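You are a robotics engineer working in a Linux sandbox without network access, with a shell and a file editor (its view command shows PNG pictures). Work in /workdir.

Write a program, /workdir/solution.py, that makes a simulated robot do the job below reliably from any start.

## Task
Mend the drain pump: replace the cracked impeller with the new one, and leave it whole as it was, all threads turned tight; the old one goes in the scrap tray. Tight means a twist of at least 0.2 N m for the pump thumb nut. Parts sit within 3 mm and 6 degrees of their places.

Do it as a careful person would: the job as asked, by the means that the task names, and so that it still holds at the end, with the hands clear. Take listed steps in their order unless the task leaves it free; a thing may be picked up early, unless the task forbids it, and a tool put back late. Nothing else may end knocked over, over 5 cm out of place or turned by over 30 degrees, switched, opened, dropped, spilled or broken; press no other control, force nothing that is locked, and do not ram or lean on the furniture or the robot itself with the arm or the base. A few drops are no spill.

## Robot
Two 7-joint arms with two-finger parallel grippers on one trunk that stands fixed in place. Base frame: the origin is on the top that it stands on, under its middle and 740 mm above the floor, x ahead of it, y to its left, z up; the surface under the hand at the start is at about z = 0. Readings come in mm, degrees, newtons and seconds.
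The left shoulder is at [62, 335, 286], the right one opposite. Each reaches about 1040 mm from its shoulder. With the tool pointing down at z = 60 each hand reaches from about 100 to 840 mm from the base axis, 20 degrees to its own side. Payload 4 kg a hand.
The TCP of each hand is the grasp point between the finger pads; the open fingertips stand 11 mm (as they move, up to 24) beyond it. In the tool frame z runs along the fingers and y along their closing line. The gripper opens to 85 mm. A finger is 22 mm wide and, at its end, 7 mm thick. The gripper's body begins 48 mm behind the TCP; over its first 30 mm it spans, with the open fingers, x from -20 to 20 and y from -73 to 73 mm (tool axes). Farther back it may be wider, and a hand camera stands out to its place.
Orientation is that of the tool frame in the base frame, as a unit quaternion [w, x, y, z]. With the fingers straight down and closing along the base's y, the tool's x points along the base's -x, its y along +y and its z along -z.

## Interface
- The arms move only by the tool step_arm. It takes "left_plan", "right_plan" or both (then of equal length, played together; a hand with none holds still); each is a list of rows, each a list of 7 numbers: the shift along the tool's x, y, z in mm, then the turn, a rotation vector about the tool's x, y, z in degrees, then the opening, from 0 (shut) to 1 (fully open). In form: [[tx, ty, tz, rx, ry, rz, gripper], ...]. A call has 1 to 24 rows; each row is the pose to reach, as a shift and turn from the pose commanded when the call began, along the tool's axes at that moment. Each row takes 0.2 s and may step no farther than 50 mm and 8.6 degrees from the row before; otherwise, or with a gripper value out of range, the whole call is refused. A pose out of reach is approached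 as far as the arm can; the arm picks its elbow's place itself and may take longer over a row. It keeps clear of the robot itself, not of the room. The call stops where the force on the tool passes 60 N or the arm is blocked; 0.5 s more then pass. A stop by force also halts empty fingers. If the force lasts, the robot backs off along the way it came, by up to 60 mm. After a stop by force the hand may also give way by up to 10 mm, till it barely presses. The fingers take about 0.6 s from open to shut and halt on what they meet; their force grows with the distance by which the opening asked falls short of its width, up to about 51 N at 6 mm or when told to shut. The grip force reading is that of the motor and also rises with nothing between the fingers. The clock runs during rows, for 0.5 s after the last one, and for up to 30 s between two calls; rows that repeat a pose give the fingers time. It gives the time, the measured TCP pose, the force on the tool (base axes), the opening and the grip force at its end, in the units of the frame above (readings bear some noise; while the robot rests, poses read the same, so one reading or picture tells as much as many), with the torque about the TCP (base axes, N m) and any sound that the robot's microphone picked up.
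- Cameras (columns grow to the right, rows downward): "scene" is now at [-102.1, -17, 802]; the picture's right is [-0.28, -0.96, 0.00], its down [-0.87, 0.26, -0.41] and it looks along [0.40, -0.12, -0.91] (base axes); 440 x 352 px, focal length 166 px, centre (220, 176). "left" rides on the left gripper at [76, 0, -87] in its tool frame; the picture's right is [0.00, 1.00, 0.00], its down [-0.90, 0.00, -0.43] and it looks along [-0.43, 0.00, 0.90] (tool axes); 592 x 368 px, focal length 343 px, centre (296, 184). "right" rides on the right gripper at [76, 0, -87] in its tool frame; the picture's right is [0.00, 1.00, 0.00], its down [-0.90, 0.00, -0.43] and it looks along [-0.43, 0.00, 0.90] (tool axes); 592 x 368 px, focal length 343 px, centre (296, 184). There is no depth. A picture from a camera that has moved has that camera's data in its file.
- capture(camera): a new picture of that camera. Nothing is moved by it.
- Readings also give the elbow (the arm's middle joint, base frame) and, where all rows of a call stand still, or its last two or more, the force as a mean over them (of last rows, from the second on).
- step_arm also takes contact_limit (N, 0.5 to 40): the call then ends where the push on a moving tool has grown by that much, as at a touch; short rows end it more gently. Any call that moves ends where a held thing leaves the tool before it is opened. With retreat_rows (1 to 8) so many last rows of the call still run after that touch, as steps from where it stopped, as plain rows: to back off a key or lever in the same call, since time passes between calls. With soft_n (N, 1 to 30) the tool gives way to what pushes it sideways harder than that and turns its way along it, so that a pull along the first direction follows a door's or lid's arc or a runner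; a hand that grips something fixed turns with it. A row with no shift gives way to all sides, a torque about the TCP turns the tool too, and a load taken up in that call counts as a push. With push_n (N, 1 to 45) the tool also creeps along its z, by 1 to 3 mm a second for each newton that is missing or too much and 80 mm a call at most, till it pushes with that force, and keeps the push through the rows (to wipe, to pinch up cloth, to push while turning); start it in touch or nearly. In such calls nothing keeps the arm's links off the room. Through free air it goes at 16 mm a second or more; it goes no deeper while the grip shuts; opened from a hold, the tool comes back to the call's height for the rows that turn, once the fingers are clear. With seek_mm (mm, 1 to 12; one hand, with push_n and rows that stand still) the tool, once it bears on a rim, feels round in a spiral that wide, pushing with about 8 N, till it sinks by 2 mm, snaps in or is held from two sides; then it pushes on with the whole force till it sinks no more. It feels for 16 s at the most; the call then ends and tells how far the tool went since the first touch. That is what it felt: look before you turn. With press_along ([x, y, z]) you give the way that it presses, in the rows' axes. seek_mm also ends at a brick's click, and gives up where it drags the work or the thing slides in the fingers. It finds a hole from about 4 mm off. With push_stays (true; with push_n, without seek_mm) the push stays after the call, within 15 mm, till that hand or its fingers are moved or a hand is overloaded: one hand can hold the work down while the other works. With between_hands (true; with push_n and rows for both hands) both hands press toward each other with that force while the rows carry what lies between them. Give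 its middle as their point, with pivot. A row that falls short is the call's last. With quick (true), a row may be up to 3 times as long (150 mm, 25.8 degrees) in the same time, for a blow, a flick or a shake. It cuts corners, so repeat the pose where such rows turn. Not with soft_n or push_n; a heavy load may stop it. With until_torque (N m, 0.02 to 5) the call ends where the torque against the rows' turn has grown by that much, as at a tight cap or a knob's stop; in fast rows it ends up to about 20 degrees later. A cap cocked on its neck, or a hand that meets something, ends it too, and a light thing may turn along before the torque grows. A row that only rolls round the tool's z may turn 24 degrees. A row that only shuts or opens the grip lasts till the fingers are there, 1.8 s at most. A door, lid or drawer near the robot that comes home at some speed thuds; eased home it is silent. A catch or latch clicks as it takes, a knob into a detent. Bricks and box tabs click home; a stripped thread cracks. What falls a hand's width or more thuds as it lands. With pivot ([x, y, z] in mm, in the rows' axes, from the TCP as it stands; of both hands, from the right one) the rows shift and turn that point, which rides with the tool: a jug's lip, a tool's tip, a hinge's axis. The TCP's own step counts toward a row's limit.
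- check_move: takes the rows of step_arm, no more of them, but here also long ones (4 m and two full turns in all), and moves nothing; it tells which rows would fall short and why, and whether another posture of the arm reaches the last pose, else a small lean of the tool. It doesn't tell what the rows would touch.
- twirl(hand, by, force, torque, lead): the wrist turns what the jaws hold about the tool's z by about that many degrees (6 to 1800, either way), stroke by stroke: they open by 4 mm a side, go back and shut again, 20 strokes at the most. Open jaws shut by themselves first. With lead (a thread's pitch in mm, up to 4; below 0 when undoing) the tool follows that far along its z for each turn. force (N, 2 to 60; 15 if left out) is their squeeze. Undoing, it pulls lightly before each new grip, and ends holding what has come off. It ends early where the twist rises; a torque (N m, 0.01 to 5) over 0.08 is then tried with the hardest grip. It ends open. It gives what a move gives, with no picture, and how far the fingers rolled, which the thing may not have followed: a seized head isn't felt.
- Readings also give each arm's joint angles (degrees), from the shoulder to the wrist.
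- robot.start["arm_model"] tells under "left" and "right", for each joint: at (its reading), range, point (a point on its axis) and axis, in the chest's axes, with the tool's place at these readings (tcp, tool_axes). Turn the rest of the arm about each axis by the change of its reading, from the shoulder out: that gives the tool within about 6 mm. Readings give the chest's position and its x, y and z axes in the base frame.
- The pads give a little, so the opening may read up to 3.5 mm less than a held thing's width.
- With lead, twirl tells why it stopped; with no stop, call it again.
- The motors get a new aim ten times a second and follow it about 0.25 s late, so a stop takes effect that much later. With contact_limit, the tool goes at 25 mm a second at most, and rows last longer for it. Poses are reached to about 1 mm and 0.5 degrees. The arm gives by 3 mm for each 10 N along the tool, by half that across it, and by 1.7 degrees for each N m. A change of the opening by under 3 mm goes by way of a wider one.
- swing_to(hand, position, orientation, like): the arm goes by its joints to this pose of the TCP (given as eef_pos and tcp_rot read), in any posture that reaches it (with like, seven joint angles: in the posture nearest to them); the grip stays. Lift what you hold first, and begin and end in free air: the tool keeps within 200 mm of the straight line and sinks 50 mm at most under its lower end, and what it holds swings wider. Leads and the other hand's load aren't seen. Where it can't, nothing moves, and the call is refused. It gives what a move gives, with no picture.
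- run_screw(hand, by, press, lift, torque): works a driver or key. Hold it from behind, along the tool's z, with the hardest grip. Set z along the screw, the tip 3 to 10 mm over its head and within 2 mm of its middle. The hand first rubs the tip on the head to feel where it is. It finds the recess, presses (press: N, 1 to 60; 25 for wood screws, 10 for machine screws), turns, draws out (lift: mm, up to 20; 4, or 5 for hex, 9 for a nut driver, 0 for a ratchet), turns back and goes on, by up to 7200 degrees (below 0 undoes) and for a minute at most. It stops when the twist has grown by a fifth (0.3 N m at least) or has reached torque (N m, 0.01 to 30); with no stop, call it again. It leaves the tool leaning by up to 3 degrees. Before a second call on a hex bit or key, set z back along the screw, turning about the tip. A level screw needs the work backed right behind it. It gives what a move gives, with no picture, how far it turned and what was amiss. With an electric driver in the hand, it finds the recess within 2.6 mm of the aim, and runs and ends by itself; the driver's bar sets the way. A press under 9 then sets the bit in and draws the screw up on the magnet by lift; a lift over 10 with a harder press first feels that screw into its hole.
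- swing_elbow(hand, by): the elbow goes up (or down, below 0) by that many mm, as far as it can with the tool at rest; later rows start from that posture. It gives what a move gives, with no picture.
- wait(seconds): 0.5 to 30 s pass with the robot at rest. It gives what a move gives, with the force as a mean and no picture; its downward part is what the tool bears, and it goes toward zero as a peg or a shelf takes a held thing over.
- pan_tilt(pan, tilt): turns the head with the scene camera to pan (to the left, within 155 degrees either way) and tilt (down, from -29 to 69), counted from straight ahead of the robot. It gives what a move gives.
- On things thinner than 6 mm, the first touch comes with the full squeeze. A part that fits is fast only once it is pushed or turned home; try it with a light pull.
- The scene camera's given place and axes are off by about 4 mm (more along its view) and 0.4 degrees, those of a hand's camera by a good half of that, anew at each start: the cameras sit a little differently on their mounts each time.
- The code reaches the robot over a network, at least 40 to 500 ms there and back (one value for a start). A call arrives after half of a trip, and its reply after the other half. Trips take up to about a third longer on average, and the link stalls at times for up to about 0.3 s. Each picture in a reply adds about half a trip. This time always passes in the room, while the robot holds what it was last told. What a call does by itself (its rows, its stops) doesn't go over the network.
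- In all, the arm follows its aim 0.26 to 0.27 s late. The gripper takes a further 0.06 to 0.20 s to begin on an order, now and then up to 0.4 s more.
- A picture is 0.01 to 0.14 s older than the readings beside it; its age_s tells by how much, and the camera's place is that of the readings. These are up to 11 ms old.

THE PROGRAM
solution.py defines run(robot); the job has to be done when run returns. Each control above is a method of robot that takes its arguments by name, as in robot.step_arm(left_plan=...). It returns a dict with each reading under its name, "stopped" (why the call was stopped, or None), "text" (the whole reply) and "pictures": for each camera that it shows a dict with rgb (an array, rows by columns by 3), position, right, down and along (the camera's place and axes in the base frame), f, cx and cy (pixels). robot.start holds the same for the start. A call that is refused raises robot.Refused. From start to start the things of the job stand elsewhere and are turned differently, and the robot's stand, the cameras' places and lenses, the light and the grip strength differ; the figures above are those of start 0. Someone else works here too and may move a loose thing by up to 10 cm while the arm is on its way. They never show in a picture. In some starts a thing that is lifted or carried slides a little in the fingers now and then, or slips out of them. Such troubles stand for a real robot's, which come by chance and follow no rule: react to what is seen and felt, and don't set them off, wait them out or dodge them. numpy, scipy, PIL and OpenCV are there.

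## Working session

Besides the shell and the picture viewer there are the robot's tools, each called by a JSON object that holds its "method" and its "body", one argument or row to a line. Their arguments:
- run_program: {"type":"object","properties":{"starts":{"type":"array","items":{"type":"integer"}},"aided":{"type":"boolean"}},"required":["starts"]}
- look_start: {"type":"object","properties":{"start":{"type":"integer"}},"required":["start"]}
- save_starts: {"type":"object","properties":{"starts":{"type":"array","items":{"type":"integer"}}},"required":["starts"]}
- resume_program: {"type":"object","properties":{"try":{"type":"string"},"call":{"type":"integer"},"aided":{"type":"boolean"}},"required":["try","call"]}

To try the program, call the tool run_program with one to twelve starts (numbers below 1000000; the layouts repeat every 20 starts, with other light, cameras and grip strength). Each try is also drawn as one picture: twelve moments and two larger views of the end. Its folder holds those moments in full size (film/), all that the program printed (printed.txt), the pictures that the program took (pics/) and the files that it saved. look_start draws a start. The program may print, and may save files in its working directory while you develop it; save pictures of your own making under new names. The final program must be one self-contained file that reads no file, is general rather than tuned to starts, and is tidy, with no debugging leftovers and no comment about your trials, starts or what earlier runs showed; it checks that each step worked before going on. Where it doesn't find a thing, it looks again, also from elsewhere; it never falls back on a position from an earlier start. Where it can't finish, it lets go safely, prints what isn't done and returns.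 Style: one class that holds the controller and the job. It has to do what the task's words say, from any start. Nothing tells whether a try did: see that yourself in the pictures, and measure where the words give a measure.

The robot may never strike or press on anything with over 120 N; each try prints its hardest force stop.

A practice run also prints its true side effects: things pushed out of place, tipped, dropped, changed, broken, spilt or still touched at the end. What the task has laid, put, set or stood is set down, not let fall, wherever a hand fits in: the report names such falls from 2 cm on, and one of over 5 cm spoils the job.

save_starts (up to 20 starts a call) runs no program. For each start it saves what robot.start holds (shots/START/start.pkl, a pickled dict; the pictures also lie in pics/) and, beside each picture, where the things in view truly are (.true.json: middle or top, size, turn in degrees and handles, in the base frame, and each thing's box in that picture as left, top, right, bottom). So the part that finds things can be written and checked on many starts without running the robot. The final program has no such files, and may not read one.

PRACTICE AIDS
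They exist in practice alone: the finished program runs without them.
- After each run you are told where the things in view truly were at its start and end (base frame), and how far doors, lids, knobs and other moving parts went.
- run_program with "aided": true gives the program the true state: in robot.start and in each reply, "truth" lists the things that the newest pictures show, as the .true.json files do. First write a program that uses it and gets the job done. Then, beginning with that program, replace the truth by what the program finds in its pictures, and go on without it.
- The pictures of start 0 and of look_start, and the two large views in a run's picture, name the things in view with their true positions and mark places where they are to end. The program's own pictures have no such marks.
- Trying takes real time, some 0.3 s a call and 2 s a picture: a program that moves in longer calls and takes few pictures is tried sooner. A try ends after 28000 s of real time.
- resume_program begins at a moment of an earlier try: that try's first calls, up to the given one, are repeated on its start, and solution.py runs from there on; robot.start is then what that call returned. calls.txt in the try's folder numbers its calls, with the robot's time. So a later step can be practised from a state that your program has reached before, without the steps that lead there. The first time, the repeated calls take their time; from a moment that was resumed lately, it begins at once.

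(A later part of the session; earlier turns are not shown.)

```bash
cd /workdir; cat src/job.py
```

```text
# colour, radius, level: the patch that it makes in a picture and the height of that patch
# period: the turn after which it looks the same; room: the radius that it and the hand round it need
# grip, yaws: where the TCP holds it; width, opening: the gap of the fingers on it and round it
# seat: its place on the pump; entry: how far it slides down to that place
A_NUT = {"shape": NUT, "colour": "yellow", "radius": 13, "level": 20, "period": 30, "room": 40, "top": 24,
         "grip": 32.5, "yaws": range(0, 360, 30), "width": 25.6, "opening": 40, "entry": 6}
AN_IMPELLER = {"shape": IMPELLER, "radius": 20, "level": 10, "period": 90, "room": 45, "top": 18,
               "grip": 29.5, "yaws": range(45, 360, 90), "width": 24.7, "opening": 36, "entry": 15.4,
               "seat": frame((0, 0, 60))}
THINGS = {
    "pump": {"shape": MOTOR, "colour": "grey", "radius": 52, "level": 45, "period": 360, "room": 110},
    "scrap tray": {"shape": TRAY, "colour": "red", "radius": 68, "level": 8, "period": 90, "room": 90},
    "cover": {"shape": COVER, "colour": "grey", "radius": 32, "level": 22, "period": 360, "room": 70, "top": 49,
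              "grip": 54, "yaws": (90, 270), "width": 26.5, "opening": 44, "entry": 26, "seat": frame((0, 0, 58))},
    "cracked impeller": dict(AN_IMPELLER, colour="brown"),
    "new impeller": dict(AN_IMPELLER, colour="white"),
    "first nut": dict(A_NUT, seat=frame((STUDS[0], 0, 72))),
    "second nut": dict(A_NUT, seat=frame((STUDS[1], 0, 72))),
}
NUTS = ("first nut", "second nut")
PITCH = 1.0
THREAD = 6.0
TURNING_HEIGHT = 111.0
TRAY_FLOOR = 4.0
CLEAR_HEIGHT = 130.0
TIGHT, PROOF = 0.36, 0.28

# Shares of a shape's edges that a picture has to show
SURE, LIKELY, FAINT = 0.52, 0.36, 0.22


# The robot

SIDES = {"left": 1, "right": -1}
UPPER_ARM, FOREARM, HAND = 421.0, 314.0, 310.0
NEAREST, FARTHEST = 285.0, 715.0
FULL_GAP = 85.0
MOUNT_PLAY = (2.5, 2.5, 3, 0.3, 0.3, 0.3)


def fingertip(gap):
    return float(np.interp(gap, (25, 38, 47, 64, 85), (24, 22.8, 21.4, 18, 11)))


def fingers(gap):
    """The fingers and their links in the tool frame."""
    tip = fingertip(gap)
    finger = [block((-11.5, gap / 2, tip - 40), (11.5, gap / 2 + 8, tip + 0.5)),
              block((-20, gap / 2 + 2, -60), (20, gap / 2 + 32, tip - 36))]
    return finger + placed(finger, frame(yaw=180))


def hand_points(gap):
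    """Points all over the hand, its camera and its wrist, in the tool frame."""
    rest = [block((-20, -60, -80), (20, 60, -48)), block((40, -45, -125), (100, 45, -72)),
            block((-45, -45, -310), (45, 45, -100))]
    return np.concatenate([apply(b["at"], list(itertools.product(*np.linspace(b["low"], b["high"], 4).T)))
                           for b in fingers(gap) + rest])


class PumpRepair:
    """The controller and the job. One hand works at a time, while the other waits high up."""

    def __init__(self, robot):
        self.robot = robot
        self.readings = dict(robot.start)
        chest = frame(robot.start["chest position"], turn=np.transpose(robot.start["chest axes"]))
        self.shoulder = {hand: apply(chest, robot.start["arm_model"][hand]["point"][1]) for hand in SIDES}
        self.opening = dict.fromkeys(SIDES, FULL_GAP)
        self.hand = "left"
        self.parked = set()
        self.mounts = {}
        self.free = self.bench = None
        self.loose = {}
        self.fitted = {name: THINGS[name]["seat"] for name in ("cracked impeller", "cover", *NUTS)}
        self.held = self.hold = None

    # Moving

    @property
    def tool(self):
        w, x, y, z = self.readings[self.hand + "_tcp_rot"]
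        return frame(self.readings[self.hand + "_eef_pos"], turn=Rotation.from_quat([x, y, z, w]).as_matrix())

    @property
    def gap(self):
        return self.readings[self.hand + "_finger_gap"]

    def call(self, control, **arguments):
        """Gives one order to the robot and tells why it stopped, if it did."""
        reply = control(**arguments)
        self.readings.update(reply)
        if self.held and self.gap < 0.5 * THINGS[self.held]["width"]:
            name = self.let_go_of_held()
            raise RuntimeError(f"the {name} slipped out of the fingers")
        return reply["stopped"]

    def play(self, rows, **guard):
        plan = [[*map(float, row), self.opening[self.hand] / FULL_GAP] for row in rows]
        return self.call(self.robot.step_arm, **{self.hand + "_plan": plan}, **guard)

    def grip(self, opening):
        self.opening[self.hand] = min(opening, FULL_GAP)
        self.play([np.zeros(6)])

    def wrist(self, hand, pose):
        return apply(pose, (0, 0, -HAND)) - self.shoulder[hand]

    def bearing(self, hand, pose):
        x, y, _ = self.wrist(hand, pose)
        return math.degrees(math.atan2(y, x))

    def roll(self, hand, pose):
        """The last joint's turn from the middle of its range, where the camera faces the shoulder."""
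        return wrap(yaw_of(pose) - self.bearing(hand, pose) - 180)

    def facing(self, position, roll=0.0, tilt=0.0):
        """The working hand's pose at a position with the given roll."""
        return tool_down(position, self.bearing(self.hand, tool_down(position, 0)) + 180 + roll, tilt)

    def strain(self, hand, pose):
        """How awkward a pose is for an arm: infinite where it, or the room just over it, is out of reach."""
        spans = [np.linalg.norm(self.wrist(hand, raised(pose, by))) for by in (0, 30)]
        roll, lean = abs(self.roll(hand, pose)), 180 - lean_of(pose)
        if min(spans) < NEAREST or max(spans) > FARTHEST or roll > min(150, spans[0] - 230):
            return math.inf
        return (roll / 120) ** 2 + ((spans[0] - 520) / 200) ** 4 + lean / 4

    def within_reach(self, pose):
        """The pose, shifted toward or away from the shoulder as far as the working arm needs it."""
        x, y, z = self.wrist(self.hand, pose)
        level = math.hypot(x, y)
        limits = (math.sqrt(max(span ** 2 - z ** 2, 150 ** 2)) for span in (NEAREST, FARTHEST))
        return frame(np.array([x, y, 0]) * (np.clip(level, *limits) / level - 1)) @ pose

    def move(self, goal, step=40.0, **guard):
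        """Goes straight to a pose, turning the way that the last joint allows; tells if it was stopped."""
        hand, start = self.hand, self.tool
        swing = self.roll(hand, goal) - self.roll(hand, start)
        swing += wrap(self.bearing(hand, goal) - self.bearing(hand, start))
        tilt = untwist(np.linalg.inv(frame(yaw=swing) @ start) @ goal) * [0, 0, 0, 1, 1, 1]
        shift = goal[:3, 3] - start[:3, 3]
        count = math.ceil(max(np.linalg.norm(shift) / step, (abs(swing) + np.linalg.norm(tilt)) / 7.5, 1))
        path = [frame(start[:3, 3] + share * shift, share * swing) @ frame(turn=start[:3, :3]) @ twist(share * tilt)
                for share in np.arange(1, count + 1) / count]
        for first in range(0, count, 22):
            leg, here = path[first:first + 22], np.linalg.inv(self.tool)
            stopped = self.play([untwist(here @ pose) for pose in leg], **guard)
            if stopped and guard:
                return True
            if stopped or math.dist(self.tool[:3, 3], leg[-1][:3, 3]) > 8:
                raise RuntimeError(f"the {hand} hand did not get where it was sent ({stopped})")
        return False

    def settle(self, goal):
        """Takes out what is left of the error of a move."""
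        for _ in range(3):
            error = untwist(np.linalg.inv(goal) @ self.tool)
            if math.hypot(*error[:2]) < 0.35 and abs(error[2]) < 0.8 and np.linalg.norm(error[3:]) < 0.7:
                return
            self.move(goal)

    def lower(self, goal, step=1.5, force=5.0):
        """Feels its way down to a pose and tells how far above it the tool came to rest."""
        self.move(goal, step, contact_limit=force)
        return self.tool[2, 3] - goal[2, 3]

    def clear_height(self):
        """The height of the TCP at which the fingers and what they hold pass over everything."""
        return CLEAR_HEIGHT + max(24, self.hold[2, 3] if self.held else 0)

    def rise(self):
        """Goes straight up out of what is round the fingers, and on to the clear height."""
        rest = self.clear_height() - self.tool[2, 3]
        if rest > 2:
            top = raised(self.tool, rest)
            if rest > 30 and apart(top, self.within_reach(top)) > 1:
                self.move(raised(self.tool, 30), 15)
            self.move(self.within_reach(top), 25)

    def travel(self, goal):
        """Goes to a pose in free air by way of the clear height, and comes down to it with care."""
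        over = self.within_reach(raised(goal, max(0, self.clear_height() - goal[2, 3])))
        goal = self.within_reach(goal)
        if self.hand in self.parked:
            self.swing(self.within_reach(raised(over, max(0, 260 - over[2, 3]))))
            self.parked.discard(self.hand)
        step = untwist(np.linalg.inv(self.tool) @ goal)
        if apart(self.tool, goal) > 12 or np.linalg.norm(step[3:]) > 15 or self.tool[2, 3] > over[2, 3] + 30:
            self.rise()
            self.move(over)
            self.lift_elbow()
        if goal[2, 3] < min(self.tool[2, 3], self.clear_height()) - 3:
            if self.lower(goal, 5, 8) > 4:
                raise RuntimeError("something is in the way of the hand")
        elif math.dist(self.tool[:3, 3], goal[:3, 3]) > 3:
            self.move(goal)

    def lift_elbow(self):
        """Brings an elbow that has swung out to the side, toward the walls, back up."""
        x, y, _ = self.wrist(self.hand, self.tool)
        elbow = self.readings[self.hand + "_elbow"] - self.shoulder[self.hand]
        if abs(x * elbow[1] - y * elbow[0]) / math.hypot(x, y) > 150:
            self.call(self.robot.swing_elbow, hand=self.hand, by=150)

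    def swing(self, goal):
        """Swings the working arm to a pose high over the table, with its elbow on top."""
        wrist, side = self.wrist(self.hand, goal), SIDES[self.hand]
        span = np.linalg.norm(wrist)
        shoulder = math.acos(wrist[2] / span) - math.acos((UPPER_ARM ** 2 + span ** 2 - FOREARM ** 2) / (2 * UPPER_ARM * span))
        elbow = math.acos((span ** 2 - UPPER_ARM ** 2 - FOREARM ** 2) / (2 * UPPER_ARM * FOREARM))
        shoulder, elbow = math.degrees(shoulder), math.degrees(elbow)
        like = [-side * self.bearing(self.hand, goal), shoulder, 0.0, elbow, 0.0, lean_of(goal) - shoulder - elbow,
                -side * self.roll(self.hand, goal)]
        turn = np.roll(Rotation.from_matrix(goal[:3, :3]).as_quat(), 1)
        if self.call(self.robot.swing_to, hand=self.hand, position=goal[:3, 3].tolist(), orientation=turn.tolist(), like=like):
            raise RuntimeError(f"the {self.hand} arm was stopped in its swing")

    def park(self, hand):
        """Raises an arm out of the way of the other one and of the scene camera."""
        if hand not in self.parked:
            self.hand = hand
            self.rise()
            if self.tool[2, 3] < 370:
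                self.move(self.within_reach(raised(self.tool, min(370 - self.tool[2, 3], 110))))
            self.swing(self.facing(self.shoulder[hand] + (265, -115 * SIDES[hand], 440), tilt=45))
            self.parked.add(hand)

    def use(self, hand):
        """Makes a hand the working one, with its camera ready to measure."""
        for other in SIDES.keys() - {hand}:
            self.park(other)
        self.hand = hand
        if hand not in self.mounts:
            self.calibrate()

    def best_hand(self, position):
        return min(SIDES, key=lambda hand: abs(np.linalg.norm(self.wrist(hand, tool_down(position, 0))) - 520))

    # Seeing

    def where(self, name):
        if name in self.fitted:
            return self.loose["pump"] @ self.fitted[name]
        return self.tool @ self.hold if name == self.held else self.loose[name]

    def solids(self, names):
        return [solid for name in names for solid in placed(THINGS[name]["shape"], self.where(name))]

    def look(self):
        picture = self.robot.capture(camera=self.hand)["pictures"][self.hand]
        return make_view(picture, self.mounts.get(self.hand, np.eye(4)), placed(fingers(self.gap), self.tool))

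    def pump_shape(self):
        """The motor with what can be seen of the parts that are on it now."""
        shown = [name for name in self.fitted if "impeller" not in name or "cover" not in self.fitted]
        return MOTOR + [solid for name in shown for solid in placed(THINGS[name]["shape"], self.fitted[name])]

    def candidates(self, name, mask):
        """Places on the bench where a mask has a patch of a thing's size, other than the place of its twin."""
        thing, allowed = THINGS[name], self.bench.copy()
        for other, pose in self.loose.items():
            if other != name and THINGS[other]["shape"] is thing["shape"]:
                allowed &= distances(pose) > thing["radius"]
        return [frame((x, y, 0)) for x, y in patches(mask, thing["radius"], allowed)]

    def spot(self, name, view):
        """Measures a loose thing in a view, where it was or wherever its colour shows; tells if it was there."""
        thing, last = THINGS[name], self.loose.get(name)
        shape = self.pump_shape() if name == "pump" else thing["shape"]
        view = dict(view, cover=view["cover"] + self.solids([self.held] if self.held else []))
        mask = colour_maps(view, thing["level"])[thing["colour"]]
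        play = (5, 5, 3 if shape is IMPELLER else 0, 0, 0, 0 if shape is NUT else 5)
        mount_play = (0,) * 6 if self.hand in self.mounts else MOUNT_PLAY
        all_yaws = (0,) if shape is NUT else range(0, thing["period"], 6)

        def fits_round(middle, yaws, reach):
            pitch = 2.5 * math.dist(view["pose"][:3, 3], middle[:3, 3]) / view["f"]
            steps = np.arange(-reach, reach + pitch, pitch)
            shifts = np.array(list(itertools.product(steps, steps, [0])))
            for guess in scan(shape, view, [middle @ frame(yaw=yaw) for yaw in yaws], shifts, 2):
                met, pose, _ = refine(shape, guess, [view], play, mount_play=mount_play)
                yield met * min(1, 0.5 + 1.5 * mask[distances(pose) < thing["radius"]].mean()), pose

        fits = [(0.0, last)]
        if last is not None:
            fits += fits_round(last, (-4, 0, 4) if thing["period"] == 360 else all_yaws, 7)
        for middle in self.candidates(name, mask):
            met, pose = best(fits)
            if met > SURE and (name == "pump" or apart(pose, middle) < 0.3 * thing["radius"]):
                break
            fits += fits_round(middle, all_yaws, 6 + 0.45 * thing["radius"])
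        met, pose = best(fits)
        if met >= LIKELY:
            self.loose[name] = pose
        return met >= LIKELY

    def find(self, name):
        """Looks for a loose thing from over its last place, from both sides of it, and then all over the table."""
        near = [(self.loose[name][:2, 3], roll) for roll in (0, 80, -80)] if name in self.loose else []
< truncated lines 303-370 >
...od, cv2.MORPH_CLOSE, disc(100)) > 0) & (GRID[..., 0] > 70)
        for name in ("pump", "scrap tray", "new impeller"):
            mask = colour_maps(view, THINGS[name]["level"])[THINGS[name]["colour"]]
            for pose in self.loose.values():
                mask &= distances(pose) > 75
            for pose in self.candidates(name, mask)[:1]:
                self.loose[name] = pose
        self.use(self.best_hand(self.loose["pump"][:3, 3]) if "pump" in self.loose else "right")
        for name in ("scrap tray", "new impeller"):
            if name not in self.loose:
                self.find(name)

    # Handling

    def let_go_of_held(self):
        name, self.loose[self.held] = self.held, frame((*self.where(self.held)[:2, 3], 0), yaw_of(self.where(self.held)))
        self.held = self.hold = None
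        return name

    def clashes(self, pose, name):
        """Whether the hand at a pose, open for a part, would meet the table, the robot or another thing."""
        points = apply(pose, hand_points(THINGS[name]["opening"]))
        others = self.solids({*self.loose, *self.fitted} - {name})
        others += [lathe([(60, 0), (60, 300)], at=frame((x, y, 0))) for x, y, _ in (np.zeros(3), *self.shoulder.values())]
        return points[:, 2].min() < 1 or inside(others, points, 0.5).any()

    def plan(self, name, goals):
        """The hand and its grip, in the part's frame, that take the part to one of the goals with the least strain."""
        thing, options = THINGS[name], []
        for hand, yaw, tilt in itertools.product(SIDES, thing["yaws"], (0, 10, -10, 20, -20, 30, -30)):
            between_tips = (0, 0, thing["grip"] - 19 + 11 * abs(math.sin(math.radians(tilt))))
            grip = tool_down(between_tips, yaw, tilt) @ frame((0, 0, -19))
            cost = self.strain(hand, self.where(name) @ grip) + (hand != self.hand) * 1.5
            if cost < math.inf:
                options.append((cost + min((self.strain(hand, goal @ grip) for goal in goals), default=0), hand, grip))
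        for cost, hand, grip in sorted(options, key=lambda option: option[0]):
            if cost < math.inf and not self.clashes(self.where(name) @ grip, name):
                return hand, grip
        return None

    def come_over(self, name, choose):
        """Brings a hand just over a part, looking on the way; choose gives the hand and its pose on the part."""
        thing = THINGS[name]
        lift = 70
        for _ in range(6):
            hand, aim = choose()
            self.use(hand)
            self.travel(raised(aim, lift))
            if abs(self.gap - thing["opening"]) > 2:
                self.grip(thing["opening"])
            view = self.look()
            seen = self.sight(name, view)
            if seen and name in self.fitted and thing["shape"] is IMPELLER:
                self.check_fitted(name, view)
            hand, fresh = choose()
            change = untwist(np.linalg.inv(aim) @ fresh)
            if seen and lift < 70 and hand == self.hand and np.abs(change).max() < 6:
                self.settle(self.within_reach(raised(fresh, lift - 4)))
                return fresh
            lift = thing["top"] + 24 - thing["grip"] + 12 if seen else 70
        raise RuntimeError(f"the {name} does not keep still")

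    def close_on(self, name, opening=0):
        self.grip(opening)
        if abs(self.gap - THINGS[name]["width"]) > 2.5:
            raise RuntimeError(f"the fingers closed to {self.gap} mm instead of holding the {name}")

    def take_up(self, name):
        """Notes that the closed fingers now carry a part, lifts it and checks that it came along."""
        self.held, self.hold = name, np.linalg.inv(self.tool) @ self.where(name)
        self.fitted.pop(name, None)
        self.loose.pop(name, None)
        self.move(raised(self.tool, 30), 6)
        self.measure_hold(self.look())

    def pick(self, name, goals):
        def choose():
            choice = self.plan(name, goals)
            if not choice:
                raise RuntimeError(f"no hand can take the {name} where it is")
            return choice[0], self.where(name) @ choice[1]

        short = self.lower(self.come_over(name, choose), 3)
        if short > 6:
            raise RuntimeError(f"the fingers met something on their way down round the {name}")
        self.close_on(name)
        self.take_up(name)

    def put(self, base, goals, entry):
        """Sets the held part down at one of the goals, given in the frame of a base thing or of the table."""
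        name = self.held

        def aim():
            poses = [(self.loose[base] if base else np.eye(4)) @ goal @ np.linalg.inv(self.hold) for goal in goals]
            pose = min(poses, key=lambda p: self.strain(self.hand, p))
            if self.strain(self.hand, pose) == math.inf:
                raise RuntimeError(f"the hand cannot reach the place for the {name}")
            return pose

        def line_up(lift):
            for _ in range(4):
                before = aim()
                self.travel(raised(before, lift))
                view = self.look()
                self.measure_hold(view)
                if (not base or self.sight(base, view)) and apart(before, aim()) < (15 if lift > entry + 20 else 3):
                    return aim()
            raise RuntimeError(f"the {name} does not line up with its place")

        if base:
            line_up(max(entry + 45, self.clear_height() - aim()[2, 3]))
        for ahead, aside in ((0, 0), (0, 0), (0.9, 0), (-0.9, 0), (0, 0.8), (0, -0.8)) if base == "pump" else ((0, 0),):
            goal = line_up(entry + 8) @ frame((ahead, aside, 0))
            self.settle(raised(goal, entry + 4))
            short = self.lower(raised(goal, -3)) - 3
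            if short < (2 if base == "pump" else 4):
                break
            self.move(raised(self.tool, entry + 8 - short), 4)
        else:
            raise RuntimeError(f"the {name} does not go down into its place")
        pose = raised(self.where(name), -short)
        self.held = self.hold = None
        if base == "pump":
            self.fitted[name] = min(goals, key=lambda g: np.abs(self.loose["pump"] @ g - pose).sum())
        else:
            self.loose[name] = frame(pose[:3, 3], yaw_of(pose))
        self.grip(THINGS[name]["opening"])
        self.move(self.within_reach(raised(self.tool, 35)), 8)

    def free_place(self, name, hands):
        """Poses for a part at the best bare spot of the table that the given hands reach."""
        room = THINGS[name]["room"]
        cost = distances(self.loose["pump"]) + 10 * np.maximum(room + 10 - self.free, 0)
        cost += 10 * np.maximum(140 + room - distances(frame()), 0) + 1e4 * ~self.bench
        for other, pose in self.loose.items():
            if other != name:
                cost += 20 * np.maximum(room + THINGS[other]["room"] - distances(pose), 0)
        for hand in hands:
            cost += 10 * np.maximum(abs(distances(frame(self.shoulder[hand])) - 510) - 150, 0)
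        x, y = GRID[np.unravel_index(cost.argmin(), cost.shape)]
        return [frame((x, y, 0), yaw) for yaw in range(0, 360, 30)]

    def set_aside(self, hands=()):
        """Stands the held part on the table; a spot that turns out to be taken is struck from the map."""
        goals = self.free_place(self.held, {self.hand, *hands})
        try:
            self.put(None, goals, 0)
        except RuntimeError:
            self.free = np.minimum(self.free, np.maximum(distances(goals[0]) - 30, 0))
            raise

    def carry(self, name, base, goals, entry):
        """Takes a part to a base thing, by way of the table where no hand reaches both places well."""
        def placed_goals():
            return [self.loose[base] @ goal for goal in goals]

        if not self.plan(name, placed_goals()):
            self.pick(name, [])
            self.set_aside(SIDES)
        self.pick(name, placed_goals())
        self.put(base, goals, entry)

    def check_fitted(self, name, view=None):
        """Checks by eye that a part is on the pump at the height that it should have."""
        view = view or self.look()
        pose = self.measure_fitted(name, view) if self.spot("pump", view) else None
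        if pose is None or abs(pose[2, 3] - self.fitted[name][2, 3]) > 2:
            raise RuntimeError(f"the {name} is not seen in its place on the pump")
        self.fitted[name] = frame(self.fitted[name][:3, 3], yaw_of(pose))

    def fit(self, name):
        """Puts a part on the pump; a nut comes to rest on top of its thread."""
        thing = THINGS[name]
        if name not in self.fitted:
            seat = raised(thing["seat"], THREAD if name in NUTS else 0)
            self.carry(name, "pump", [seat @ frame(yaw=a) for a in range(0, 360, thing["period"])], thing["entry"])
        self.check_fitted(name)

    # Turning the nuts

    def on_nut(self, name, roll):
        return self.facing((*self.where(name)[:2, 3], TURNING_HEIGHT), roll)

    def come_to_nut(self, name, roll):
        hand = self.best_hand(self.loose["pump"][:3, 3])
        self.use(hand)
        aim = self.come_over(name, lambda: (hand, self.on_nut(name, roll)))
        self.grip(THINGS[name]["width"] + 6)
        if self.lower(aim, 3) > 3:
            raise RuntimeError(f"the fingers met something on their way down round the {name}")
        self.settle(aim)

    def turn(self, by, per_row, **guard):
        """Rolls the hand as a nut goes on its thread, clockwise from above; tells if it was stopped."""
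        shares = np.linspace(0, 1, math.ceil(abs(by) / per_row) + 1)[1:]
        return self.play(np.outer(shares, (0, 0, PITCH * by / 360, 0, 0, by)), **guard)

    def new_grip(self, name, roll, look):
        """Opens the fingers round a nut, rolls back and centres on it again."""
        self.grip(THINGS[name]["width"] + 6)
        if self.turn(self.roll(self.hand, self.tool) - roll, 24):
            raise RuntimeError("the hand was stopped as it rolled back")
        if look:
            before = self.where(name)
            if not self.spot("pump", self.look()) or apart(before, self.where(name)) > 5:
                raise RuntimeError("the pump has shifted under the hand")
        self.settle(self.on_nut(name, roll))

    def advance(self, name, by):
        """Keeps count of how high a nut is on its thread."""
        seat = THINGS[name]["seat"]
        self.fitted[name] = raised(seat, np.clip(self.fitted[name][2, 3] - seat[2, 3] - PITCH * by / 360, 0, THREAD))

    def unscrew(self, name):
        """Turns a nut off its stud and ends with it in the fingers."""
        self.come_to_nut(name, -90)
        self.close_on(name)
        self.turn(-36, 4, push_n=10)
        for count in range(24):
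            self.new_grip(name, -90, count % 3 == 0)
            self.close_on(name, THINGS[name]["width"] - 3.5)
            at_the_top = self.fitted[name][2, 3] - THINGS[name]["seat"][2, 3] >= THREAD
            if self.turn(-180, 15):
                raise RuntimeError(f"the hand was stopped as it undid the {name}")
            self.advance(name, -180)
            if at_the_top:
                self.close_on(name)
                before = self.tool
                if not self.move(raised(before, THREAD + 2), 1, contact_limit=2.5):
                    self.fitted[name] = raised(self.fitted[name], self.tool[2, 3] - before[2, 3])
                    return self.take_up(name)
        raise RuntimeError(f"the {name} does not come off its thread")

    def tighten(self, name, torque):
        """Turns a nut on slowly, pressing the pump to the table; tells whether the twist reached the torque."""
        self.new_grip(name, 40, True)
        self.close_on(name)
        self.play(np.zeros((3, 6)), push_n=12)
        return bool(self.turn(60, 2.5, push_n=12, until_torque=torque))

    def screw_on(self, name):
        """Runs a nut down its thread and turns it tight."""
        self.come_to_nut(name, 90)
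        for count in range(24):
            self.close_on(name, THINGS[name]["width"] - 3.5)
            met = self.turn(180, 15, until_torque=0.1)
            self.advance(name, 90 - self.roll(self.hand, self.tool))
            if met and self.tighten(name, TIGHT) and self.tighten(name, PROOF):
                self.advance(name, 360 * THREAD / PITCH)
                self.grip(THINGS[name]["width"] + 6)
                self.move(raised(self.tool, 35), 8)
                return self.check_fitted(name)
            self.new_grip(name, 90, count % 3 == 2)
        raise RuntimeError(f"the {name} does not get tight")

    # The job

    def take_off(self, name):
        """Takes a nut or the cover off the pump and stands it on the table."""
        if name in self.fitted:
            if name in NUTS:
                self.unscrew(name)
            else:
                self.pick(name, [])
            self.set_aside()

    def scrap(self, name):
        """Lays a part in the middle of the scrap tray and checks that it is there."""
        goals = [frame((0, 0, TRAY_FLOOR), yaw) for yaw in range(0, 360, 30)]
        self.carry(name, "scrap tray", goals, 12)
        self.sight(name)
        if apart(self.loose[name], self.loose["scrap tray"]) > 40:
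            raise RuntimeError(f"the {name} is not in the scrap tray")

    def fasten(self, name):
        self.fit(name)
        self.screw_on(name)

    def free_the_hand(self):
        """Sets down what the hand carries, or opens it a little, and takes it up clear of the work."""
        if self.held:
            self.set_aside()
        elif self.hand not in self.parked:
            self.grip(max(self.gap + 6, 32))
            self.rise()

    def attempt(self, step, *arguments):
        """Tries a step a few times, each time with a free hand; tells whether it worked."""
        for count in range(5):
            try:
                if count:
                    self.free_the_hand()
                step(*arguments)
                return True
            except (RuntimeError, self.robot.Refused) as trouble:
                print(f"Trouble: {trouble}")
        return False

    def run(self):
        steps = [("find the pump, the scrap tray and the new impeller", self.survey),
                 *((f"take the {name} off", self.take_off, name) for name in (*NUTS, "cover")),
                 ("lay the cracked impeller in the scrap tray", self.scrap, "cracked impeller"),
                 *((f"fit the {name}", self.fit, name) for name in ("new impeller", "cover")),
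                 *((f"screw the {name} on tight", self.fasten, name) for name in NUTS)]
        while steps and self.attempt(*steps[0][1:]):
            steps.pop(0)
        if steps:
            self.attempt(self.free_the_hand)
        self.attempt(self.park, self.hand)
        print("Not done: " + "; ".join(step[0] for step in steps) if steps else "The pump is mended.")


def run(robot):
    PumpRepair(robot).run()
```

```bash
cd /workdir; cat src/vision.py; cat dev/build.sh; cat dev/debug.py; cat dev/m_all.py
```

```text
"""Mends the drain pump: swaps the cracked impeller for the new one and closes the pump again.

Things are found by their colour and then measured by fitting the edges of their shapes to the
pictures of the hand cameras. Lengths are in mm, angles in degrees, poses are 4 x 4 matrices.
"""
import itertools
import math

import cv2
import numpy as np
from scipy.spatial.transform import Rotation


# Poses

def frame(position=(0, 0, 0), yaw=0.0, turn=None):
    """The pose at a position with a yaw or a rotation matrix."""
    pose = np.eye(4)
    pose[:3, :3] = Rotation.from_euler("z", yaw, degrees=True).as_matrix() if turn is None else turn
    pose[:3, 3] = position
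    return pose


def twist(six):
    """The pose given by a shift and a rotation vector."""
    return frame(six[:3], turn=Rotation.from_rotvec(six[3:], degrees=True).as_matrix())


def untwist(pose):
    return np.concatenate([pose[:3, 3], Rotation.from_matrix(pose[:3, :3]).as_rotvec(degrees=True)])


def tool_down(position, yaw, tilt=0.0):
    """A tool that points down; a positive tilt swings it about its closing line, camera upward."""
    return frame(position, yaw) @ twist([0, 0, 0, 0, 180 + tilt, 0])


def raised(pose, by):
    return frame((0, 0, by)) @ pose


def apply(pose, points):
    return np.asarray(points, float) @ pose[:3, :3].T + pose[:3, 3]


def yaw_of(pose):
    return math.degrees(math.atan2(-pose[0, 1], pose[1, 1]))


def lean_of(pose):
    return math.degrees(math.acos(np.clip(pose[2, 2], -1, 1)))


def apart(a, b):
    """The level distance between two poses."""
    return math.dist(a[:2, 3], b[:2, 3])


def wrap(angle):
    return (angle + 180) % 360 - 180


# Shapes, as lists of solids

def lathe(profile, bore=0.0, at=np.eye(4)):
    return {"at": at, "profile": np.array(profile, float), "bore": bore}


def block(low, high, at=np.eye(4)):
    return {"at": at, "low": np.array(low, float), "high": np.array(high, float)}


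def outline(corners, at=np.eye(4)):
    return {"at": at, "corners": np.array(corners, float)}


def placed(shape, pose):
    return [dict(solid, at=pose @ solid["at"]) for solid in shape]


def inside(shape, points, grow=0.0):
    hit = np.zeros(points.shape[:-1], bool)
    for solid in shape:
        p = apply(np.linalg.inv(solid["at"]), points.reshape(-1, 3)).reshape(points.shape)
        if "low" in solid:
            hit |= ((p > solid["low"] - grow) & (p < solid["high"] + grow)).all(-1)
        elif "profile" in solid:
            radii, heights = solid["profile"].T
            level = (p[..., 2] > heights[0] - grow) & (p[..., 2] < heights[-1] + grow)
            r, z = np.hypot(p[level, 0], p[level, 1]), p[level, 2]
            hollow = solid["bore"] - grow if solid["bore"] else 0
            hit[level] |= (r < np.interp(z, heights, radii) + grow) & (r >= hollow)
    return hit


def solid_edges(solid, eye, spacing):
    """Points on the edges and outlines of a solid, each with the edge's direction, in its own frame."""
    runs = []

    def line(a, b):
        a, b = np.array(a, float), np.array(b, float)
        count = int(math.dist(a, b) / spacing)
        if count >= 2:
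            points = a + np.outer((np.arange(count) + 0.5) / count, b - a)
            runs.append(np.hstack([points, np.tile((b - a) / math.dist(a, b), (count, 1))]))

    def circle(r, z):
        a = np.linspace(0, 2 * np.pi, max(14, int(2 * np.pi * r / spacing)), endpoint=False)
        runs.append(np.stack([r * np.cos(a), r * np.sin(a), 0 * a + z, -np.sin(a), np.cos(a), 0 * a], 1))

    if "corners" in solid:
        for a, b in zip(solid["corners"], np.roll(solid["corners"], 1, 0)):
            line(a, b)
    elif "low" in solid:
        for corner in np.ndindex(2, 2, 2):
            a = np.where(corner, solid["high"], solid["low"])
            for axis in np.eye(3, dtype=bool):
                line(a, np.where(axis, solid["high"], a))
    else:
        profile = solid["profile"]
        for r, z in profile:
            circle(r, z)
        if solid["bore"]:
            circle(solid["bore"], profile[0, 1])
            circle(solid["bore"], profile[-1, 1])
        away, bearing = math.hypot(eye[0], eye[1]), math.atan2(eye[1], eye[0])
        for (r, z), (r2, z2) in zip(profile, profile[1:]):
            if r == r2 and away > 1.5 * r:
                for a in bearing + np.array([-1, 1]) * math.acos(r / away):
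                    line((r * math.cos(a), r * math.sin(a), z), (r * math.cos(a), r * math.sin(a), z2))
    return np.concatenate(runs)


def visible_edges(shape, view, spacing=2.0):
    """The edge points of a placed shape that neither it nor anything known in the view hides."""
    eye = view["pose"][:3, 3]
    edges = [solid_edges(solid, apply(np.linalg.inv(solid["at"]), eye), spacing) for solid in shape]
    points = np.concatenate([apply(solid["at"], e[:, :3]) for solid, e in zip(shape, edges)])
    tangents = np.concatenate([e[:, 3:] @ solid["at"][:3, :3].T for solid, e in zip(shape, edges)])
    for solids, steps in ((shape, np.arange(0.6, 6, 0.8)), (shape, np.arange(6, 90, 2.0)),
                          (view["cover"], np.arange(2, 330, 3.0))):
        rays = eye - points
        rays /= np.linalg.norm(rays, axis=1, keepdims=True)
        seen = ~inside(solids, points[:, None] + rays[:, None] * steps[:, None], -0.1).any(1)
        points, tangents = points[seen], tangents[seen]
    return points, tangents


# Pictures

def make_view(picture, mount=np.eye(4), cover=()):
    """A picture with its camera's pose, corrected by mount; cover is what is known to stand before it."""
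    axes = Rotation.from_matrix(np.stack([picture[k] for k in ("right", "down", "along")], 1)).as_matrix()
    rgb = cv2.GaussianBlur(np.asarray(picture["rgb"], np.float32), (0, 0), 0.6)
    return {"pose": frame(picture["position"], turn=axes) @ mount, "f": picture["f"], "cover": list(cover),
            "centre": np.array([picture["cx"], picture["cy"]]) - 0.5, "rgb": rgb, "tone": 16 * np.sqrt(rgb + 8)}


def pixels(view, points):
    p = apply(np.linalg.inv(view["pose"]), points.reshape(-1, 3)).reshape(points.shape)
    return view["centre"] + view["f"] * p[..., :2] / np.maximum(p[..., 2:], 1.0)


def sample(image, uv):
    uv = uv.astype(np.float32)
    return cv2.remap(image, uv[..., 0], uv[..., 1], cv2.INTER_LINEAR, borderMode=cv2.BORDER_REPLICATE)


def framed(view, uv):
    return ((uv > 3) & (uv < np.array(view["rgb"].shape[1::-1]) - 4)).all(-1)


CELL = 3.0
GRID = np.stack(np.meshgrid(np.arange(-60, 720, CELL), np.arange(-720, 720, CELL), indexing="ij"), -1)


def distances(pose):
    """How far each cell of the level grid is from a pose."""
    return np.linalg.norm(GRID - pose[:2, 3], axis=-1)


def colour_maps(view, height):
    """Where each colour shows on the level grid at the given height."""
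    uv = pixels(view, np.dstack([GRID, np.full(GRID.shape[:2], height)]))
    red, green, blue = np.log(sample(view["rgb"], uv) + 6).transpose(2, 0, 1)
    a, b = red - green, green - blue
    wood = (a > 0.25) & (abs(a - b) < 0.4)
    seen = framed(view, uv)
    light = green - np.median(green[wood & seen] if (wood & seen).any() else green)
    grey = (abs(a) < 0.25) & (abs(b) < 0.32)
    maps = {"wood": wood, "grey": grey, "white": grey & (light > 0.6), "red": a - b > 0.5,
            "yellow": (b > 0.55) & (a < 0.3), "brown": (a > 0.25) & (b - a > 0.25), "seen": seen}
    return {colour: mask & seen for colour, mask in maps.items()}


def disc(radius):
    return cv2.getStructuringElement(cv2.MORPH_ELLIPSE, (2 * round(radius / CELL) + 1,) * 2)


def patches(mask, radius, allowed, count=3):
    """The middles of the patches of a mask that best match a free-standing disc of that radius."""
    inner, outer = (cv2.filter2D(mask.astype(np.float32), -1, disc(r) / disc(r).sum()) for r in (radius, 2 * radius))
    merit = (inner - (4 * outer - inner) / 3) * allowed
    for _ in range(count):
        peak = np.unravel_index(merit.argmax(), merit.shape)
        if merit[peak] < 0.2:
            return
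        yield GRID[peak]
        merit[distances(frame((*GRID[peak], 0))) < 2 * radius] = 0


def edge_maps(view, slack):
    """For eight directions, how clear an edge across it lies within slack pixels of each pixel."""
    dx, dy = (cv2.Sobel(view["tone"], -1, *d) / 8 for d in ((1, 0), (0, 1)))
    slopes = np.stack([np.linalg.norm(dx * math.cos(a) + dy * math.sin(a), axis=2) for a in np.arange(8) * np.pi / 8])
    steepest = slopes.max(0) + 1e-3
    maps = np.clip((steepest - 3) / 14, 0, 1) * (slopes / steepest) ** 8
    near = np.ones((2 * slack - 1,) * 2)
    return np.stack([cv2.GaussianBlur(cv2.dilate(m, near), (0, 0), 0.5 * slack) for m in maps])


def scan(shape, view, poses, shifts, slack, count=3):
    """Of the given poses under the given shifts, those few whose edges best meet the picture's."""
    maps, found = edge_maps(view, slack), []
    for pose in poses:
        points, tangents = visible_edges(placed(shape, pose), view, 3.5)
        if len(points) < 12:
            continue
        along = pixels(view, points + tangents) - pixels(view, points)
        across = np.round(np.arctan2(along[:, 0], -along[:, 1]) * 8 / np.pi).astype(int) % 8
        uv = np.round(pixels(view, points + shifts[:, None])).astype(int)
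        shown = framed(view, uv)
        merit = (maps[across, uv[..., 1] * shown, uv[..., 0] * shown] * shown).mean(1)
        found.append((merit.max(), frame(shifts[merit.argmax()]) @ pose))
    return [pose for _, pose in sorted(found, key=lambda item: -item[0])[:count]]


def edge_offsets(view, uv, normal, reach):
    """How far along its normal each point is from an edge in the picture, and how clear that edge is."""
    offsets = np.arange(-reach - 1, reach + 1.01, 0.5)
    probe = uv[:, None] + normal[:, None] * offsets[:, None]
    along = (normal[:, ::-1] * [1, -1])[:, None]
    profile = sum(sample(view["tone"], probe + k * along) for k in (-1, 0, 1)) / 3
    slope = np.linalg.norm(profile[:, 2:] - profile[:, :-2], axis=2) / math.sqrt(3)
    left, mid, right, offsets = slope[:, :-2], slope[:, 1:-1], slope[:, 2:], offsets[2:-2]
    merit = np.where((mid >= left) & (mid > right), np.sqrt(mid) * np.exp(-(offsets / reach) ** 2), 0)
    peak = np.arange(len(uv)), merit.argmax(1)
    bend = np.minimum(left[peak] - 2 * mid[peak] + right[peak], -1e-6)
    offset = offsets[peak[1]] + 0.25 * np.clip((left[peak] - right[peak]) / bend, -1, 1)
    return offset, np.clip((mid[peak] - 2) / 8, 0, 1) * (merit[peak] > 0) * framed(view, uv)


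def refine(shape, pose, views, play, pivot=None, mount_play=(0,) * 6, reaches=(5, 4, 3, 2, 2)):
    """Fits a shape's edges to the views by least squares.

    The pose may give by about play along and about the axes of pivot, and the camera on its mount by
    mount_play. Gives the share of edges that were met, the pose and the change of the mount.
    """
    pivot = frame(pose[:3, 3]) if pivot is None else pivot
    spread = np.concatenate([play, mount_play])
    free, x = np.flatnonzero(spread), np.zeros(12)

    def motion(values):
        return pivot @ twist(values[:6]) @ np.linalg.inv(pivot)

    def project(values, view, points):
        return pixels(dict(view, pose=view["pose"] @ twist(values[6:])), apply(motion(values), points))

    edges = [visible_edges(placed(shape, pose), view) for view in views]
    if min(len(points) for points, _ in edges) < 20:
        return 0.0, pose, np.eye(4)
    for reach in reaches:
        rows, misses, met = [np.diag(1 / spread[free])], [-x[free] / spread[free]], []
        for view, (points, tangents) in zip(views, edges):
            uv = project(x, view, points)
            normal = (project(x, view, points + 0.2 * tangents) - uv)[:, ::-1] * [1, -1]
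            normal /= np.linalg.norm(normal, axis=1, keepdims=True) + 1e-9
            offset, clarity = edge_offsets(view, uv, normal, reach)
            weight = np.sqrt(clarity / (1 + (4 * offset / reach) ** 2))
            slopes = [((project(x + step, view, points) - uv) * normal).sum(1) * 1e3 for step in np.eye(12)[free] / 1e3]
            rows.append(np.stack(slopes, 1) * weight[:, None])
            misses.append(offset * weight)
            met.append((clarity * np.exp(-offset ** 2)).sum() / max(framed(view, uv).sum(), 0.7 * len(uv)))
        x[free] += np.linalg.lstsq(np.vstack(rows), np.concatenate(misses), rcond=None)[0]
    return min(met), motion(x) @ pose, twist(x[6:])


def best(fits):
    """Of pairs of a share of met edges and a pose, the one with the greatest share."""
    return max(fits, key=lambda fit: fit[0], default=(0.0, None))


# The things of the job, each with its origin in the middle of its foot

def square(half, height):
    return outline([(half, half, height), (-half, half, height), (-half, -half, height), (half, -half, height)])


STUDS = (-48, 48)
MOTOR = [block((-59.7, -45, 0), (59.7, 45, 5.5)), block((-59.3, -39.5, 53.7), (59.3, 31.4, 58)),
         lathe([(7.4, 58), (7.4, 60)]), lathe([(3, 60), (3, 75.4)]),
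         outline([(-5.1, -34.2, 58), (-19.4, -29.9, 58), (-19.4, -38.8, 58)]),
         *(lathe([(3, 58), (3, 80), (1.85, 84)], at=frame((x, 0, 0))) for x in STUDS)]
COVER = [lathe([(27.6, 0), (27.6, 23.8), (24.5, 26.8)]),
         lathe([(13, 26.8), (13, 45), (13.9, 45.01), (13, 48.8)], 9.8),
         lathe([(9.1, 15), (9.1, 57.8)], 6.3, twist([8, 0, 12.8, 90, 0, 0])),
         block((24, -6.8, 0), (42, 6.8, 8.9)), block((-42, -6.8, 0), (-24, 6.8, 8.9)),
         *(lathe([(9, 0), (9, 14)], 3.9, frame((x, 0, 0))) for x in STUDS)]
NUT = [lathe([(7.9, 0), (5.9, 4.4), (5.9, 14.8), (12.9, 14.81), (12.9, 24)], 3.1)]
IMPELLER = [lathe([(20, 0), (20, 3.1)]), lathe([(7, 3.1), (7, 18)], 3.3),
            *(block((6.5, -1.25, 3.1), (20, 1.25, 15.4), frame(yaw=a)) for a in range(0, 360, 90))]
TRAY = [square(64.5, 12)]
#!/bin/bash
# build.sh [main file]: without an argument, the clean program
cd /workdir
cat src/vision.py src/job.py > src/clean.py
if [ -n "$1" ]; then cat src/clean.py dev/debug.py "$1" > solution.py; else cp src/clean.py solution.py; fi
python -m pyflakes solution.py 2>/dev/null; python -c "import ast;ast.parse(open('solution.py').read())"


# ---- development logging
import time as _time, traceback as _tb, pickle as _pk
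np.set_printoptions(precision=2, suppress=True, linewidth=220)
_S = dict(job=None, truth={}, n=0, depth=0, fits=[], pic=None)
_NAMES = {'pump': 'drain pump motor', 'cover': 'pump cover', 'first nut': 'pump thumb nut', 'second nut': 'pump thumb nut'}
_LOG = open('log.txt', 'w')
def _log(*a):
    j = _S['job']; print('%6.1f' % j.readings['t'], '  ' * _S['depth'], *a, flush=True, file=_LOG)
def _note(rep):
    t = rep.get('truth') if isinstance(rep, dict) else None
    if t:
        new = {}
        for x in (t['things'] if isinstance(t, dict) else t): new.setdefault(x['name'], []).append(x)
        _S['truth'].update(new)
def _true(name, pose=None):
    l = _S['truth'].get(_NAMES.get(name, name))
    if not l: return ''
    t = l[0] if pose is None else min(l, key=lambda t: math.dist(t['centre'][:2], pose[:2, 3]))
    return 'TRUE %s z%s yaw %s tilt %s' % (t['centre'][:2], t['foot_top_z'][0], t['yaw'], t['tilt'])
def _ps(p): return '(%.1f %.1f %.1f y%.1f l%.1f)' % (*p[:3, 3], yaw_of(p), min(lean_of(p), 180 - lean_of(p)))
class _Robot:
    def __init__(s, r): s.r = r; s.start = r.start; s.Refused = r.Refused; s.calls = 0
    def __getattr__(s, k):
        f = getattr(s.r, k)
        def g(**kw):
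            rep = f(**kw); _note(rep); s.calls += 1
            if k == 'capture': _S['n'] += 1
            else:
                j = _S['job']; h = j.hand
                x = [l for l in rep['text'].split('\n') if l.strip() and not l.startswith(('left', 'right', 'chest', 'head', 't:', 'truth'))]
                if k != 'step_arm' or x or _VERBOSE:
                    _log('#%d' % s.calls, k, {a: b for a, b in kw.items() if 'plan' not in a and a not in ('position', 'orientation', 'like')}, rep[h + '_eef_pos'], 'F', rep[h + '_contact_force'], 'gap', rep[h + '_finger_gap'], 'q', [round(a) for a in rep[h + '_joint angles']], 'elb', [round(a) for a in rep[h + '_elbow']], str(x)[:230] if x else '')
            return rep
        return g
_refine = refine
def refine(shape, pose, views, *a, **k):
    r = _refine(shape, pose, views, *a, **k); _S['fits'].append((r, shape, views[-1])); return r
def _overlay(tag):
    if not _S['fits']: return 'no fit'
    (met, pose, mount), shape, view = max(_S['fits'], key=lambda f: f[0][0])
    view = dict(view, pose=view['pose'] @ mount)
    im = cv2.resize((255 * (np.clip(view['rgb'][:, :, ::-1], 0, 255) / 255) ** 0.8).astype(np.uint8), None, fx=2, fy=2)
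    for q in pixels(view, visible_edges(placed(shape, pose), view)[0]): cv2.circle(im, tuple(int(v) for v in np.round(q * 2 + 0.5)), 1, (0, 0, 255), -1)
    cv2.putText(im, '%d %s %.2f' % (_S['n'], tag, met), (8, 30), 0, 1, (0, 255, 0), 2)
    cv2.imwrite('fit_%03d_%s.jpg' % (_S['n'], tag.replace(' ', '_')), im)
    out = 'met %.2f of %d %s' % (met, len(_S['fits']), np.array(sorted((f[0][0] for f in _S['fits']), reverse=True)[1:5]))
    _S['fits'].clear(); return out
def _wrap(name, after=None, enter=False):
    f = getattr(PumpRepair, name, None)
    if f is None: return
    def g(self, *a, **k):
        if enter:
            _log('>', name, *[x for x in a if isinstance(x, (str, int, float))], self.hand, '#%d' % self.robot.calls); _S['depth'] += 1
        else: _S['fits'].clear()
        t0 = _time.process_time()
        try: r = f(self, *a, **k)
        except (RuntimeError, self.robot.Refused): raise
        finally:
            if enter: _S['depth'] -= 1
        if after: after(self, a, r, _time.process_time() - t0)
        return r
    setattr(PumpRepair, name, g)
_wrap('spot', lambda s, a, r, dt: _log('pic', _S['n'], 'spot', a[0], r, _overlay('spot ' + a[0]), _ps(s.loose[a[0]]) if a[0] in s.loose else None, _true(a[0], s.loose.get(a[0])), '%.1fs' % dt))
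_wrap('measure_hold', lambda s, a, r, dt: _log('pic', _S['n'], 'hold', s.held, _overlay('hold ' + s.held), s.hold[:3, 3], 'axis', s.hold[:3, 2], _ps(s.where(s.held)), _true(s.held, s.where(s.held)), '%.1fs' % dt))
_wrap('measure_fitted', lambda s, a, r, dt: _log('pic', _S['n'], 'fitted', a[0], _overlay('fitted ' + a[0]), None if r is None else _ps(r), _true(a[0], s.where(a[0]))))
_wrap('calibrate', lambda s, a, r, dt: _log('mount', untwist(s.mounts[s.hand]), 'met %.2f' % _S['fits'][-1][0][0], _ps(s.loose['pump']), _true('pump')), True)
_wrap('lower', lambda s, a, r, dt: _log('lower short %.1f' % r, _ps(s.tool)) if abs(r) > 1 else None)
def _rel(s, name):
    l = _S['truth'].get('pump thumb nut'); m = _S['truth'].get('drain pump motor')
    if l and m:
        t = min(l, key=lambda t: math.dist(t['centre'][:2], s.where(name)[:2, 3])); return 'nut rel %d z %s motor %s %s' % ((t['yaw'] - m[0]['yaw']) % 360, t['centre'][2], m[0]['centre'], m[0]['yaw'])
_wrap('tighten', lambda s, a, r, dt: _log('tighten', a, r, 'turned %.1f' % (40 - s.roll(s.hand, s.tool)), _ps(s.tool), _rel(s, a[0])))
_wrap('advance', lambda s, a, r, dt: _log('advance %.0f' % a[1], 'z %.1f' % s.fitted[a[0]][2, 3], _ps(s.tool), 'gf', s.readings[s.hand + '_grasp_force'], 'elb', [round(x) for x in s.readings[s.hand + '_elbow']], _rel(s, a[0])))
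_wrap('free_place', lambda s, a, r, dt: _log('free place', a[0], r[0][:2, 3]))
for _n in ('survey', 'find', 'take_off', 'scrap', 'fit', 'fasten', 'pick', 'put', 'free_the_hand', 'park', 'stand_up'): _wrap(_n, None, True)
def _dump(j):
    _pk.dump({k: v for k, v in j.__dict__.items() if k not in ('robot', 'readings')}, open('state_%04d.pkl' % j.robot.calls, 'wb'))
_print = print
def print(*a, **k):
    if 'file' not in k: _log('!!!!', *a); a = ('%.0f s #%d' % (_S['job'].readings['t'], _S['job'].robot.calls),) + a
    _print(*a, **k)
def run(robot):
    j = _S['job'] = PumpRepair(_Robot(robot)); _note(robot.start)
    t0 = _time.time()
    try: _main(j)
    except Exception: _tb.print_exc(file=__import__('sys').stdout)
    print('END real %.0f s, cpu %.0f s, pics %d calls %d' % (_time.time() - t0, _time.process_time(), _S['n'], j.robot.calls))
_VERBOSE = False
def _main(j): j.run()
```

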